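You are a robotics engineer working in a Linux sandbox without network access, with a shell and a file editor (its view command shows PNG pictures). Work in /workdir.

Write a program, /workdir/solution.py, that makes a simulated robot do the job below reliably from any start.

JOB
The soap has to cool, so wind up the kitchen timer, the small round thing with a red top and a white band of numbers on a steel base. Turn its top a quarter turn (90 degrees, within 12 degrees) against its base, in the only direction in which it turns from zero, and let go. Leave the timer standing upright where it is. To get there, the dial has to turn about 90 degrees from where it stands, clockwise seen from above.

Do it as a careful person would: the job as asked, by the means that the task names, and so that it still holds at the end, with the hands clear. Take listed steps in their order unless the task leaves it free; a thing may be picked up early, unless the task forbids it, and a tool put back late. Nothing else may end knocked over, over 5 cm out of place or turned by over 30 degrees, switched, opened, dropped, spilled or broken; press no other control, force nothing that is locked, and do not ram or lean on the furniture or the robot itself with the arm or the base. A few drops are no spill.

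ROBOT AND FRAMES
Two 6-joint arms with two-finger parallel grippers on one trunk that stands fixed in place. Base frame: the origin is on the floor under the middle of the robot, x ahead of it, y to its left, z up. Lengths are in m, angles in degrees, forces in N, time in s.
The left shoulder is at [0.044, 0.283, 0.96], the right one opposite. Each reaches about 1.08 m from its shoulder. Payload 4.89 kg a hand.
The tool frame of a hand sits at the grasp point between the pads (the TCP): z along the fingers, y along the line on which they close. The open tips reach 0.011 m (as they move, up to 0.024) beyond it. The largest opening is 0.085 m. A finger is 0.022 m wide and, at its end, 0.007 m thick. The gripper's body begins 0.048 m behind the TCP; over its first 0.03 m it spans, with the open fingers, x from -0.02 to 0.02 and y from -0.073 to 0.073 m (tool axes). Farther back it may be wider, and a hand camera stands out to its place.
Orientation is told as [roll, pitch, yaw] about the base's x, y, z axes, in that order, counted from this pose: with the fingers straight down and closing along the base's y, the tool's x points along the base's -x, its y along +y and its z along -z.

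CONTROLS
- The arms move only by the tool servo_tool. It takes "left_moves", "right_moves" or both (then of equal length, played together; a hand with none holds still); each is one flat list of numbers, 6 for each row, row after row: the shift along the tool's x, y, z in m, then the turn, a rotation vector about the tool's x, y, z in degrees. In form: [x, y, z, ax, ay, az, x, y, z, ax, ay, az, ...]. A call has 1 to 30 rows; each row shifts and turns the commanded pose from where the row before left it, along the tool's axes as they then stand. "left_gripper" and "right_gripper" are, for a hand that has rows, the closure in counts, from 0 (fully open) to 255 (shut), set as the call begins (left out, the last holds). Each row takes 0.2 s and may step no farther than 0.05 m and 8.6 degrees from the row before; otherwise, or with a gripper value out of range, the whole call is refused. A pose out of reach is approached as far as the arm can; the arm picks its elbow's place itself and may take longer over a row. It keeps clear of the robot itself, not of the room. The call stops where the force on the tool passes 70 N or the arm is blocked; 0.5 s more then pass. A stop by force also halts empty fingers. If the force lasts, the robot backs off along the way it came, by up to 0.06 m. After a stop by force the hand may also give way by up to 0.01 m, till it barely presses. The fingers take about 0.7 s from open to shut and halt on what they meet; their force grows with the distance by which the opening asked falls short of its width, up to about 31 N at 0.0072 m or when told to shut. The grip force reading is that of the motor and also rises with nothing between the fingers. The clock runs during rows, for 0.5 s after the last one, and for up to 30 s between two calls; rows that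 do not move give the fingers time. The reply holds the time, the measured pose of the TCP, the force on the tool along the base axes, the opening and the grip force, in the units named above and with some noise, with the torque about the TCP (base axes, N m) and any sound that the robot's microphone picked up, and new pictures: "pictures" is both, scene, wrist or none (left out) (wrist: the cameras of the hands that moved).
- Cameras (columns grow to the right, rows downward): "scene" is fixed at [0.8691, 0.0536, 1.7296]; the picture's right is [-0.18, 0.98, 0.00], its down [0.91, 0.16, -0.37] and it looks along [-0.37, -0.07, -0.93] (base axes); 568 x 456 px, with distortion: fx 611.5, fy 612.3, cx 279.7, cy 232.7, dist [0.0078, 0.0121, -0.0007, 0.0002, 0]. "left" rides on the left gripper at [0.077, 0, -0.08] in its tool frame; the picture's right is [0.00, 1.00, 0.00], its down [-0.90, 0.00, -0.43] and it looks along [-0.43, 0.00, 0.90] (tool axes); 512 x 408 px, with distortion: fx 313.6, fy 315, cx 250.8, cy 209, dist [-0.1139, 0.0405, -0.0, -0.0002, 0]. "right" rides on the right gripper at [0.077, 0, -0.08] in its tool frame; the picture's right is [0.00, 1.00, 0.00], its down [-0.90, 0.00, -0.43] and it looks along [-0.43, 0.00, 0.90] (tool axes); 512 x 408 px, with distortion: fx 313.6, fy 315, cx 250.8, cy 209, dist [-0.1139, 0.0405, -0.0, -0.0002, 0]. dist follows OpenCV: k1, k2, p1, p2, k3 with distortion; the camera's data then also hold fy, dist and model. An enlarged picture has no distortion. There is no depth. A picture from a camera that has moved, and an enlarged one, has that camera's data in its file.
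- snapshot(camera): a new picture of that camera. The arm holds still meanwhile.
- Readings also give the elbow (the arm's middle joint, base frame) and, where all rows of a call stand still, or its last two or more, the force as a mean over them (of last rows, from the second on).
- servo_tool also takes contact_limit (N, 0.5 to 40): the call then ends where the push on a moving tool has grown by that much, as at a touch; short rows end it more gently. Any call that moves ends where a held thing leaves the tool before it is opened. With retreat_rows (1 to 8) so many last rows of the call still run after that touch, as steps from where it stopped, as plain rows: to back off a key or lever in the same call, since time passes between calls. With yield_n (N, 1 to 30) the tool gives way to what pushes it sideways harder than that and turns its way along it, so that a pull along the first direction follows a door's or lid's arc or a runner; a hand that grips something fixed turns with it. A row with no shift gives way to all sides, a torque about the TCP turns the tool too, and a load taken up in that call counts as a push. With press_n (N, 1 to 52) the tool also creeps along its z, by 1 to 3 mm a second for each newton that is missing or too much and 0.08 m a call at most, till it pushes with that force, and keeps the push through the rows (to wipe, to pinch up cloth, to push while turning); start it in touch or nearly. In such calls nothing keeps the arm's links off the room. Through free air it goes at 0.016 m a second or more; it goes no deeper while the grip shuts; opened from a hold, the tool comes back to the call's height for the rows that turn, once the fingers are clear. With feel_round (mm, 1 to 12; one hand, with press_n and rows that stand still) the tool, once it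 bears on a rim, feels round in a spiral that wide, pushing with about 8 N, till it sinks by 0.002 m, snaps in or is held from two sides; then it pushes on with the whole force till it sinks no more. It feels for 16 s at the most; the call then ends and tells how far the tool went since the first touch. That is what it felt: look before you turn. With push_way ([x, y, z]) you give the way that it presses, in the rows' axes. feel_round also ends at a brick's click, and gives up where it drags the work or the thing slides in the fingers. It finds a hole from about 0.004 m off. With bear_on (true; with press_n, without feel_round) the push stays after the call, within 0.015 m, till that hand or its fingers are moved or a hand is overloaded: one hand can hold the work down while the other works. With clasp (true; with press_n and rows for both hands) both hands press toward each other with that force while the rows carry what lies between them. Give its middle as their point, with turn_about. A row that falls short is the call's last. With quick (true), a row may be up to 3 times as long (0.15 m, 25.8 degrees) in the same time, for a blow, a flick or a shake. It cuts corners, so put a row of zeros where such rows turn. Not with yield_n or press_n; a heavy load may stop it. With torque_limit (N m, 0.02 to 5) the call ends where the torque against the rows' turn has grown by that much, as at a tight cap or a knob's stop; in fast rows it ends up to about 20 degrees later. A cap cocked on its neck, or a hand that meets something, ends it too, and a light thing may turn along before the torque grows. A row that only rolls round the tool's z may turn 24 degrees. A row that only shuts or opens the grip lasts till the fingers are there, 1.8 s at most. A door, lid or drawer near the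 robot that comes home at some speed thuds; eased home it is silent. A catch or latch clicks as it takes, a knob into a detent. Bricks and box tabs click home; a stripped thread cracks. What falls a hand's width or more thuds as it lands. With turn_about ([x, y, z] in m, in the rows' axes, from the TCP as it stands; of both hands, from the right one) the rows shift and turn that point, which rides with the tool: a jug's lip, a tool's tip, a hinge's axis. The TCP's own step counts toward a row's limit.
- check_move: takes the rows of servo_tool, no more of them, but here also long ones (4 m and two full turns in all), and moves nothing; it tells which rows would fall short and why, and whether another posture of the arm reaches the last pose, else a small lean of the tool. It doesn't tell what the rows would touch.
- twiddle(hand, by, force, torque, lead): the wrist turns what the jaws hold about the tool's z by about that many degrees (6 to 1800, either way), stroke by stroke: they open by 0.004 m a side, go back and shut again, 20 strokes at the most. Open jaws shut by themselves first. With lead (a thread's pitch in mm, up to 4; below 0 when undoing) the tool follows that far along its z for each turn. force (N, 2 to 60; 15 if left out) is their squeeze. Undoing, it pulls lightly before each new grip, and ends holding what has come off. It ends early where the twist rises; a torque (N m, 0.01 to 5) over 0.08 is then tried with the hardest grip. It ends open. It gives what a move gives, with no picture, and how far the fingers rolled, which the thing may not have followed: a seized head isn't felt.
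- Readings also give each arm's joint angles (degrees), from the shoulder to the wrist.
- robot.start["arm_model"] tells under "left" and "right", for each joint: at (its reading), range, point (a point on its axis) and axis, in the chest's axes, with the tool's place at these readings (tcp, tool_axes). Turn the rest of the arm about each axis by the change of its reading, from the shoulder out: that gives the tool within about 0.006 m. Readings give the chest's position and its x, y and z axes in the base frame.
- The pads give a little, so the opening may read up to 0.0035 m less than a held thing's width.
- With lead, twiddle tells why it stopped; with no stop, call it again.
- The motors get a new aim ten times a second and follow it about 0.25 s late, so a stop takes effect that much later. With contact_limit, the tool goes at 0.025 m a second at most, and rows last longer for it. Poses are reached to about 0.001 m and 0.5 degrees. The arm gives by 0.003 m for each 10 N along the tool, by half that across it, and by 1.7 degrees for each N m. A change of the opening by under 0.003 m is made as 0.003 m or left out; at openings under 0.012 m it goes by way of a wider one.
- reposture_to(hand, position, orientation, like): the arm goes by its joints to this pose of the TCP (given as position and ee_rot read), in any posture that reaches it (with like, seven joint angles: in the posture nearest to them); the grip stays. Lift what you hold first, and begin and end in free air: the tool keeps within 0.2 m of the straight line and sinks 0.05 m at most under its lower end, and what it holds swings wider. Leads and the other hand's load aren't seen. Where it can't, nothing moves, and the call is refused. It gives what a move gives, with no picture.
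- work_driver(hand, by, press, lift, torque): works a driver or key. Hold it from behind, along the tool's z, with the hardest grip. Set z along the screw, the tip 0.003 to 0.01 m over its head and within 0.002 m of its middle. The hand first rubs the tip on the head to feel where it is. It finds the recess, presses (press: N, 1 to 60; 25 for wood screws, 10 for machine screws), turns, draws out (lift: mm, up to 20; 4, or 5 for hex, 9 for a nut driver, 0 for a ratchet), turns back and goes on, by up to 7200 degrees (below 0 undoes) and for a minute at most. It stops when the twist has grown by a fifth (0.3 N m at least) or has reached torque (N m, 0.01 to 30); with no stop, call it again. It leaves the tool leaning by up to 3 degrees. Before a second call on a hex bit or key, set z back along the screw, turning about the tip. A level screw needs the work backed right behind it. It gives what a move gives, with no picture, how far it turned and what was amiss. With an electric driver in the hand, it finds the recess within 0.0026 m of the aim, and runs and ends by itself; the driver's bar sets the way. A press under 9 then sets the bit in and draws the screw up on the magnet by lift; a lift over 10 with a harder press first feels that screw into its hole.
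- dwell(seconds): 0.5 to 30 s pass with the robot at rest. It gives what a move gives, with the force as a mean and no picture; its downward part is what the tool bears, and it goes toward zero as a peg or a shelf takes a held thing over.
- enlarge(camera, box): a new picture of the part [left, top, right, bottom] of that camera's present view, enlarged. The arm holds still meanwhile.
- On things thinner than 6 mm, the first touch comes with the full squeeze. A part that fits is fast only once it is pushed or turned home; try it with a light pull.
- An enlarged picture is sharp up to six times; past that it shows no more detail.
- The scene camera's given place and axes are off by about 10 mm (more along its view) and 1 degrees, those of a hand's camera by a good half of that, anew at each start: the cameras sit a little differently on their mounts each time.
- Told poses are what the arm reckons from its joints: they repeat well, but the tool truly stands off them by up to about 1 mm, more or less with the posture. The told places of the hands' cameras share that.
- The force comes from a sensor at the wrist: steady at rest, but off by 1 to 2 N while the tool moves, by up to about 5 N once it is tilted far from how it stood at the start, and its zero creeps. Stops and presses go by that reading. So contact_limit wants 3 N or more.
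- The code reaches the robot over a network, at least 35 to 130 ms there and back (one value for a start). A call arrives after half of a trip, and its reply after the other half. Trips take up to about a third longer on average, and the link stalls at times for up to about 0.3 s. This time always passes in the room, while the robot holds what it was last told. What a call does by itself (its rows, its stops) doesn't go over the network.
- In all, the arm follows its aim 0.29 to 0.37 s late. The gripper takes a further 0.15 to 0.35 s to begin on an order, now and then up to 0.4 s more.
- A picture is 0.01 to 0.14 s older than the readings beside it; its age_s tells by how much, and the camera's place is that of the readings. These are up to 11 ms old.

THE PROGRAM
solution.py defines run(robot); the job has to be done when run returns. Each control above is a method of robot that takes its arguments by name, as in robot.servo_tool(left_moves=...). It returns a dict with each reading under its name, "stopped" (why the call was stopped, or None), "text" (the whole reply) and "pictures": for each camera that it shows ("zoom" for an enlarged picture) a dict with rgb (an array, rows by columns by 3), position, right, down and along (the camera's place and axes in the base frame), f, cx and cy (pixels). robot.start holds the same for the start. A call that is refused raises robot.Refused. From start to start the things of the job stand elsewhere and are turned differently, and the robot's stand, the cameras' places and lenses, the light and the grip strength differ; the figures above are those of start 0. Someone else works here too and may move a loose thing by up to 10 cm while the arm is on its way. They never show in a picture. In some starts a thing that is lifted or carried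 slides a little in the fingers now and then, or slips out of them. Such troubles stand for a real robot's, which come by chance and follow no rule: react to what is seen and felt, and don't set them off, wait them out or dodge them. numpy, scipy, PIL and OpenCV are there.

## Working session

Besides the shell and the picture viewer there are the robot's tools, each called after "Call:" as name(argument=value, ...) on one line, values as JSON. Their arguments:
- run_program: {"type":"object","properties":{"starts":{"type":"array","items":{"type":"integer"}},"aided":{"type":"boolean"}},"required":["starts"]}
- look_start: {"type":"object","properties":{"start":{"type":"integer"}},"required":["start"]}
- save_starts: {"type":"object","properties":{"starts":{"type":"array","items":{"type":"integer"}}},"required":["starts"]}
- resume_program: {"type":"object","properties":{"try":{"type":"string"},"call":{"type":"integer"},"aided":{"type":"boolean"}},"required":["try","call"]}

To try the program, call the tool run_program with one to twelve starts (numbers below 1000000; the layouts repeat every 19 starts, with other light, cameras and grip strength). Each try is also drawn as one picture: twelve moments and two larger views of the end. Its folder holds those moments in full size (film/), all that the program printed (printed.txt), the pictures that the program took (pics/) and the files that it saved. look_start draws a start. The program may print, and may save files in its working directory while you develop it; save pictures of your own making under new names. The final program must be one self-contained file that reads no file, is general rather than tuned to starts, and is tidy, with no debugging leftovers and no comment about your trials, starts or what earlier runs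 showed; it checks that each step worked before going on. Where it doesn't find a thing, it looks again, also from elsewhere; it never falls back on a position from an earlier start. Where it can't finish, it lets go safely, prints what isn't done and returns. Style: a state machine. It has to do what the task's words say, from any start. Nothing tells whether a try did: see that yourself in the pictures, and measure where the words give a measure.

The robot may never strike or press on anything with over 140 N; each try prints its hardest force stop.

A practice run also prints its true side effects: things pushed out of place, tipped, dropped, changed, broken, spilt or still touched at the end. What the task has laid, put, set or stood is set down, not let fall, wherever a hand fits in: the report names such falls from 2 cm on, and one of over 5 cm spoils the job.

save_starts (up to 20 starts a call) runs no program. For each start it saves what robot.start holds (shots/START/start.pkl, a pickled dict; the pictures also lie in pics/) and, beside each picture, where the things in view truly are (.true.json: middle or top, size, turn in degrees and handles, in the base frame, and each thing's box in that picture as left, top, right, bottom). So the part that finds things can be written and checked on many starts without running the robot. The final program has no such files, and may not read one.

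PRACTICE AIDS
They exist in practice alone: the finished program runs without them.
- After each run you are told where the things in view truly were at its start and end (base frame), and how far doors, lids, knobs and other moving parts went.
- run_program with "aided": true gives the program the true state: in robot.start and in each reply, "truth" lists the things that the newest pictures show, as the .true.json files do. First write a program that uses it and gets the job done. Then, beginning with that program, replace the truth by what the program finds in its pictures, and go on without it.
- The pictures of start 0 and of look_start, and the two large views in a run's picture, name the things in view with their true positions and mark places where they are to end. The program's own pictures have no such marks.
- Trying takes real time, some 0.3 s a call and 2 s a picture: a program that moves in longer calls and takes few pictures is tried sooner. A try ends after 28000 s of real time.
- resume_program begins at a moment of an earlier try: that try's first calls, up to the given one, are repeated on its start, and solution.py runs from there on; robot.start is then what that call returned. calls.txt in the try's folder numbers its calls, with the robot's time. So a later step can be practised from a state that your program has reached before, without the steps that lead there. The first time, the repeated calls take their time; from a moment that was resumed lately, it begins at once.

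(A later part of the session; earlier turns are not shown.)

Call:
run_program(starts=[50020,50021,50022,50023,50024,50025,50026,123457,345679,567891,789013,901235], aided=false)

```text
start 50020: the program ran to its end; ended at 34 s after 25 calls; force stops 0; side effects: none; picture: runs/022_start50020/film.png
truly, at the start (base frame, m): dial middle [0.911, 0.039, 0.948], turned to 0.0 degrees (shut 0.0, open 355.0); kitchen timer middle [0.911, 0.039, 0.917], turned 166.0 degrees; kitchen scale tare button middle [0.974, 0.28, 0.919], slid to -0.0 (shut 0.0, open 0.002)
truly, at the end (base frame, m): dial middle [0.911, 0.039, 0.948], turned to 91.1 degrees (shut 0.0, open 355.0)
truly, parts that move: dial turns from 0 (shut) to 355 (open) degrees: 0 at the start, 0 to 91.9 on the way, 91.1 at the end; kitchen scale tare button slides from 0 (shut) to 2 (open) mm: -0 at the start, -0 to -0 on the way, -0 at the end
FIND: the scene camera sees the timer at [0.899 0.04  0.964]
SURVEY: the top is at [0.9103 0.0392 0.9633]; the left hand will turn it by 93 degrees, leaning by 35
WIND: the hand turned 93 degrees, pushing with 27 N
READ: the dial stands at 90.8 degrees
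Done: the timer is wound to 90 degrees.

start 50021: the program ran to its end; ended at 36 s after 25 calls; force stops 0; side effects: none; picture: runs/022_start50021/film.png
truly, at the start (base frame, m): dial middle [0.825, -0.091, 0.948], turned to 0.0 degrees (shut 0.0, open 355.0); kitchen scale tare button middle [0.924, 0.23, 0.919], slid to -0.0 (shut 0.0, open 0.002); kitchen timer middle [0.825, -0.091, 0.917], turned -162.0 degrees
truly, at the end (base frame, m): dial middle [0.825, -0.091, 0.948], turned to 91.6 degrees (shut 0.0, open 355.0)
truly, parts that move: dial turns from 0 (shut) to 355 (open) degrees: 0 at the start, 0 to 92.4 on the way, 91.6 at the end; kitchen scale tare button slides from 0 (shut) to 2 (open) mm: -0 at the start, -0 to -0 on the way, -0 at the end
FIND: the scene camera sees the timer at [ 0.824 -0.081  0.974]
SURVEY: the top is at [ 0.8247 -0.0908  0.9728]; the right hand will turn it by 93 degrees, leaning by 15
WIND: the hand turned 93 degrees, pushing with 25 N
READ: the dial stands at 91.5 degrees
Done: the timer is wound to 91 degrees.

start 50022: the program ran to its end; ended at 32 s after 25 calls; force stops 0; side effects: none; picture: runs/022_start50022/film.png
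truly, at the start (base frame, m): dial middle [0.878, -0.081, 0.948], turned to 0.0 degrees (shut 0.0, open 355.0); kitchen timer middle [0.878, -0.081, 0.917], turned -138.0 degrees
truly, at the end (base frame, m): dial middle [0.878, -0.081, 0.948], turned to 91.5 degrees (shut 0.0, open 355.0)
truly, parts that move: dial turns from 0 (shut) to 355 (open) degrees: 0 at the start, 0 to 92.3 on the way, 91.5 at the end; kitchen scale tare button slides from 0 (shut) to 2 (open) mm: -0 at the start, -0 to -0 on the way, -0 at the end
FIND: the scene camera sees the timer at [ 0.877 -0.079  0.961]
SURVEY: the top is at [ 0.8775 -0.0802  0.9564]; the right hand will turn it by 93 degrees, leaning by 15
WIND: the hand turned 93 degrees, pushing with 27 N
READ: the dial stands at 91.8 degrees
Done: the timer is wound to 91 degrees.

start 50023: the program ran to its end; ended at 38 s after 28 calls; force stops 0; side effects: none; picture: runs/022_start50023/film.png
truly, at the start (base frame, m): dial middle [0.819, 0.086, 0.948], turned to 0.0 degrees (shut 0.0, open 355.0); kitchen timer middle [0.819, 0.086, 0.917], turned -26.0 degrees
truly, at the end (base frame, m): dial middle [0.819, 0.086, 0.948], turned to 91.1 degrees (shut 0.0, open 355.0)
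truly, parts that move: dial turns from 0 (shut) to 355 (open) degrees: 0 at the start, 0 to 92.5 on the way, 91.1 at the end; kitchen scale tare button slides from 0 (shut) to 2 (open) mm: -0 at the start, -0 to -0 on the way, -0 at the end
FIND: the scene camera sees the timer at [0.815 0.092 0.964]
SURVEY: the top is at [0.8186 0.0862 0.9653]; the left hand will turn it by 93 degrees, leaning by 15
WIND: the hand turned 93 degrees, pushing with 26 N
READ: the dial stands at 92.0 degrees
Done: the timer is wound to 92 degrees.

start 50024: the program ran to its end; ended at 75 s after 55 calls; force stops 0; side effects: none; picture: runs/022_start50024/film.png
truly, at the start (base frame, m): dial middle [0.861, 0.16, 0.948], turned to 0.0 degrees (shut 0.0, open 355.0); kitchen timer middle [0.861, 0.16, 0.917], turned 93.0 degrees
truly, at the end (base frame, m): dial middle [0.862, 0.159, 0.948], turned to 90.3 degrees (shut 0.0, open 355.0)
truly, parts that move: dial turns from 0 (shut) to 355 (open) degrees: 0 at the start, 0 to 92 on the way, 90.3 at the end; kitchen scale tare button slides from 0 (shut) to 2 (open) mm: -0 at the start, -0 to -0 on the way, -0 at the end
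FIND: the scene camera sees the timer at [0.882 0.156 0.965]
SURVEY: the top is at [0.8606 0.1603 0.958 ]; the left hand will turn it by 93 degrees, leaning by 15
WIND: the hand turned 93 degrees, pushing with 25 N
READ: the dial stands at 81.0 degrees
SURVEY: the top is at [0.861  0.1591 0.9579]; the left hand will turn it by 13 degrees, leaning by 15
WIND: the hand turned 13 degrees, pushing with 26 N
READ: the dial stands at 91.0 degrees
Done: the timer is wound to 90 degrees.

start 50025: the program ran to its end; ended at 38 s after 28 calls; force stops 0; side effects: none; picture: runs/022_start50025/film.png
truly, at the start (base frame, m): dial middle [0.721, -0.191, 0.948], turned to 0.0 degrees (shut 0.0, open 355.0); kitchen timer middle [0.721, -0.191, 0.917], turned 113.0 degrees
truly, at the end (base frame, m): dial middle [0.721, -0.191, 0.948], turned to 91.1 degrees (shut 0.0, open 355.0)
truly, parts that move: dial turns from 0 (shut) to 355 (open) degrees: 0 at the start, 0 to 92.5 on the way, 91.1 at the end
FIND: the scene camera sees the timer at [ 0.729 -0.193  0.96 ]
SURVEY: the top is at [ 0.7205 -0.1915  0.96  ]; the right hand will turn it by 93 degrees, leaning by 0
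WIND: the hand turned 93 degrees, pushing with 26 N
READ: the dial stands at 91.8 degrees
Done: the timer is wound to 91 degrees.

start 50026: the program ran to its end; ended at 71 s after 55 calls; force stops 0; side effects: none; picture: runs/022_start50026/film.png
truly, at the start (base frame, m): dial middle [0.9, -0.096, 0.948], turned to 0.0 degrees (shut 0.0, open 355.0); kitchen timer middle [0.9, -0.096, 0.917], turned -178.0 degrees; soap mould middle [1.055, -0.375, 0.914], turned -90.0 degrees
truly, at the end (base frame, m): dial middle [0.9, -0.096, 0.948], turned to 90.4 degrees (shut 0.0, open 355.0)
truly, parts that move: dial turns from 0 (shut) to 355 (open) degrees: 0 at the start, 0 to 91.9 on the way, 90.4 at the end; kitchen scale tare button slides from 0 (shut) to 2 (open) mm: -0 at the start, -0 to -0 on the way, -0 at the end
FIND: the scene camera sees the timer at [ 0.898 -0.057  0.96 ]
SURVEY: the top is at [ 0.9002 -0.0963  0.9617]; the right hand will turn it by 93 degrees, leaning by 15
WIND: the hand turned 93 degrees, pushing with 26 N
READ: the dial stands at 85.2 degrees
SURVEY: the top is at [ 0.9002 -0.0965  0.9622]; the right hand will turn it by 9 degrees, leaning by 15
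WIND: the hand turned 8 degrees, pushing with 27 N
READ: the dial stands at 91.2 degrees
Done: the timer is wound to 91 degrees.

start 123457: the program ran to its end; ended at 34 s after 25 calls; force stops 0; side effects: none; picture: runs/022_start123457/film.png
truly, at the start (base frame, m): dial middle [0.878, -0.081, 0.948], turned to 0.0 degrees (shut 0.0, open 355.0); kitchen timer middle [0.878, -0.081, 0.917], turned -138.0 degrees
truly, at the end (base frame, m): dial middle [0.878, -0.081, 0.948], turned to 91.3 degrees (shut 0.0, open 355.0)
truly, parts that move: dial turns from 0 (shut) to 355 (open) degrees: 0 at the start, 0 to 92.1 on the way, 91.3 at the end; kitchen scale tare button slides from 0 (shut) to 2 (open) mm: -0 at the start, -0 to -0 on the way, -0 at the end
FIND: the scene camera sees the timer at [ 0.888 -0.07   0.969]
SURVEY: the top is at [ 0.8782 -0.0818  0.9636]; the right hand will turn it by 93 degrees, leaning by 15
WIND: the hand turned 93 degrees, pushing with 27 N
READ: the dial stands at 91.2 degrees
Done: the timer is wound to 91 degrees.

start 345679: the program ran to its end; ended at 34 s after 25 calls; force stops 0; side effects: none; picture: runs/022_start345679/film.png
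truly, at the start (base frame, m): dial middle [0.911, 0.039, 0.948], turned to 0.0 degrees (shut 0.0, open 355.0)
truly, at the end (base frame, m): dial middle [0.911, 0.039, 0.948], turned to 90.2 degrees (shut 0.0, open 355.0)
truly, parts that move: dial turns from 0 (shut) to 355 (open) degrees: 0 at the start, 0 to 91.1 on the way, 90.2 at the end; kitchen scale tare button slides from 0 (shut) to 2 (open) mm: -0 at the start, -0 to -0 on the way, -0 at the end
FIND: the scene camera sees the timer at [0.907 0.052 0.961]
SURVEY: the top is at [0.9102 0.0377 0.9564]; the left hand will turn it by 93 degrees, leaning by 35
WIND: the hand turned 93 degrees, pushing with 26 N
READ: the dial stands at 90.5 degrees
Done: the timer is wound to 90 degrees.

start 567891: the program ran to its end; ended at 40 s after 31 calls; force stops 0; side effects: none; picture: runs/022_start567891/film.png
truly, at the start (base frame, m): dial middle [0.748, 0.021, 0.948], turned to 0.0 degrees (shut 0.0, open 355.0); kitchen timer middle [0.748, 0.021, 0.917], turned 16.0 degrees
truly, at the end (base frame, m): dial middle [0.748, 0.021, 0.948], turned to 90.9 degrees (shut 0.0, open 355.0)
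truly, parts that move: dial turns from 0 (shut) to 355 (open) degrees: 0 at the start, 0 to 92.5 on the way, 90.9 at the end; kitchen scale tare button slides from 0 (shut) to 2 (open) mm: -0 at the start, -0 to -0 on the way, -0 at the end
FIND: the scene camera sees the timer at [0.729 0.018 0.94 ]
SURVEY: the top is at [0.748  0.0211 0.9655]; the left hand will turn it by 93 degrees, leaning by 0
WIND: the hand turned 93 degrees, pushing with 25 N
READ: the dial stands at 91.5 degrees
Done: the timer is wound to 91 degrees.

start 789013: the program ran to its end; ended at 40 s after 28 calls; force stops 0; side effects: none; picture: runs/022_start789013/film.png
truly, at the start (base frame, m): dial middle [0.748, 0.021, 0.948], turned to 0.0 degrees (shut 0.0, open 355.0); kitchen timer middle [0.748, 0.021, 0.917], turned 16.0 degrees
truly, at the end (base frame, m): dial middle [0.748, 0.021, 0.948], turned to 90.1 degrees (shut 0.0, open 355.0)
truly, parts that move: dial turns from 0 (shut) to 355 (open) degrees: 0 at the start, 0 to 91.7 on the way, 90.1 at the end; kitchen scale tare button slides from 0 (shut) to 2 (open) mm: -0 at the start, -0 to -0 on the way, -0 at the end
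FIND: the scene camera sees the timer at [0.732 0.024 0.963]
SURVEY: the top is at [0.7472 0.0209 0.9669]; the left hand will turn it by 93 degrees, leaning by 0
WIND: the hand turned 93 degrees, pushing with 26 N
READ: the dial stands at 91.0 degrees
Done: the timer is wound to 91 degrees.

start 901235: the program ran to its end; ended at 33 s after 25 calls; force stops 0; side effects: none; picture: runs/022_start901235/film.png
truly, at the start (base frame, m): dial middle [0.681, -0.212, 0.948], turned to 0.0 degrees (shut 0.0, open 355.0); kitchen timer middle [0.681, -0.212, 0.917], turned -143.0 degrees
truly, at the end (base frame, m): dial middle [0.682, -0.212, 0.948], turned to 90.8 degrees (shut 0.0, open 355.0); kitchen timer middle [0.682, -0.212, 0.917], turned -143.0 degrees
truly, parts that move: dial turns from 0 (shut) to 355 (open) degrees: 0 at the start, 0 to 91.6 on the way, 90.8 at the end
FIND: the scene camera sees the timer at [ 0.674 -0.204  0.953]
SURVEY: the top is at [ 0.6811 -0.2129  0.954 ]; the right hand will turn it by 93 degrees, leaning by 0
WIND: the hand turned 93 degrees, pushing with 26 N
READ: the dial stands at 90.8 degrees
Done: the timer is wound to 90 degrees.
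```

View /workdir/runs/022_start50024/film.png

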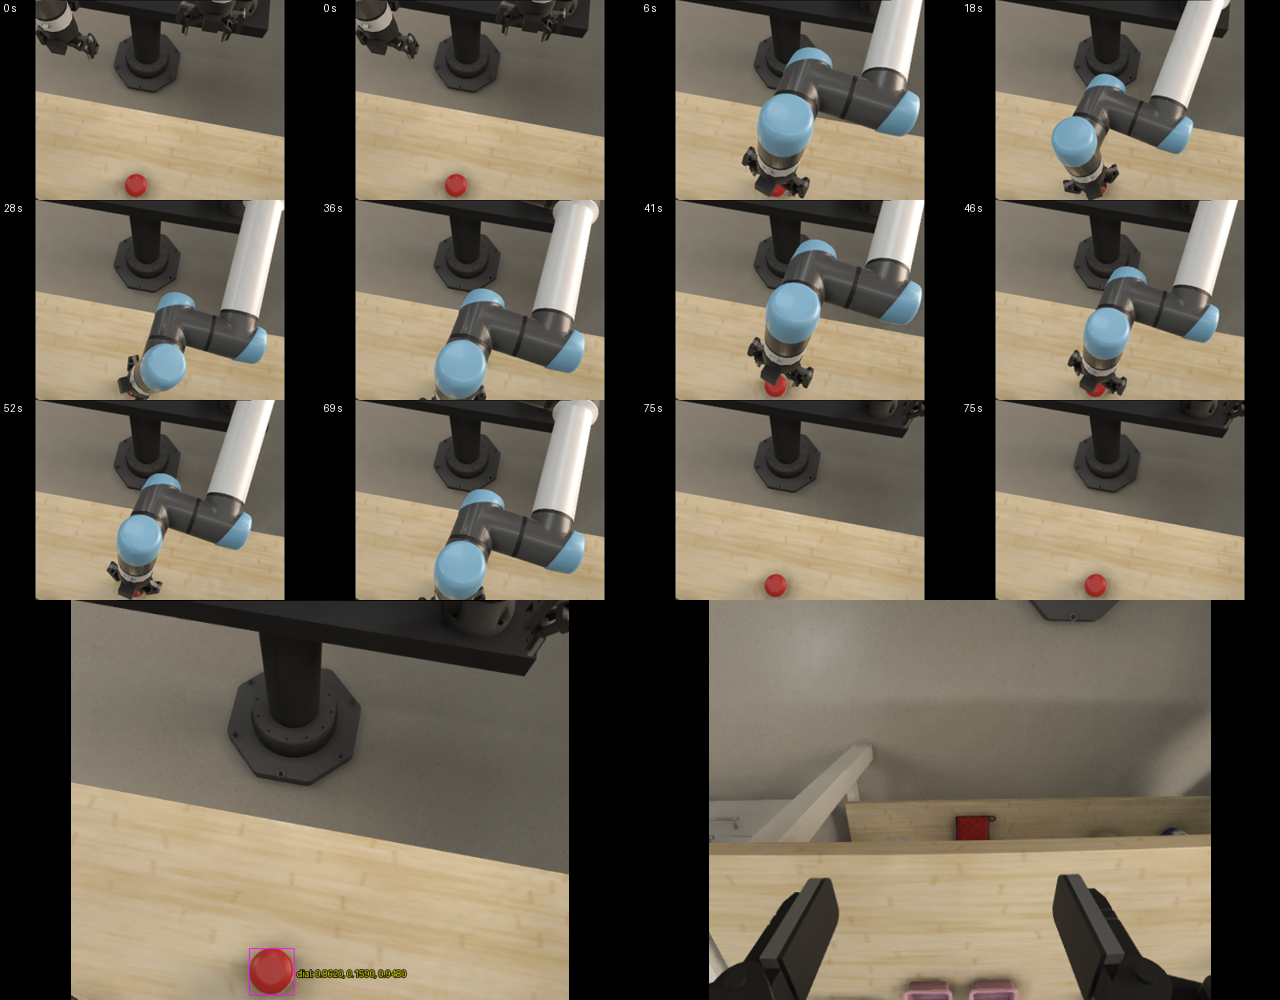

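```bash
cd /workdir && cmp solution.py runs/022_start901235/solution.py && echo same as tested; grep -nE "open\(|truth|imread|imwrite|pickle|json" solution.py; grep -c "^WIND" runs/02[012]_*/printed.txt | awk -F: '{n[$2]++} END{for(k in n)print k" stroke(s): "n[k]}'; grep -hE "^(FIND|APPROACH|SURVEY|TOUCH|WIND|READ|RETREAT|RECOVER|Not)" runs/02[012]_*/printed.txt | grep -vE "camera sees|the top is at|the hand turned|the dial stands" | wc -l
```

```text
same as tested
1 stroke(s): 27
2 stroke(s): 9
0
```

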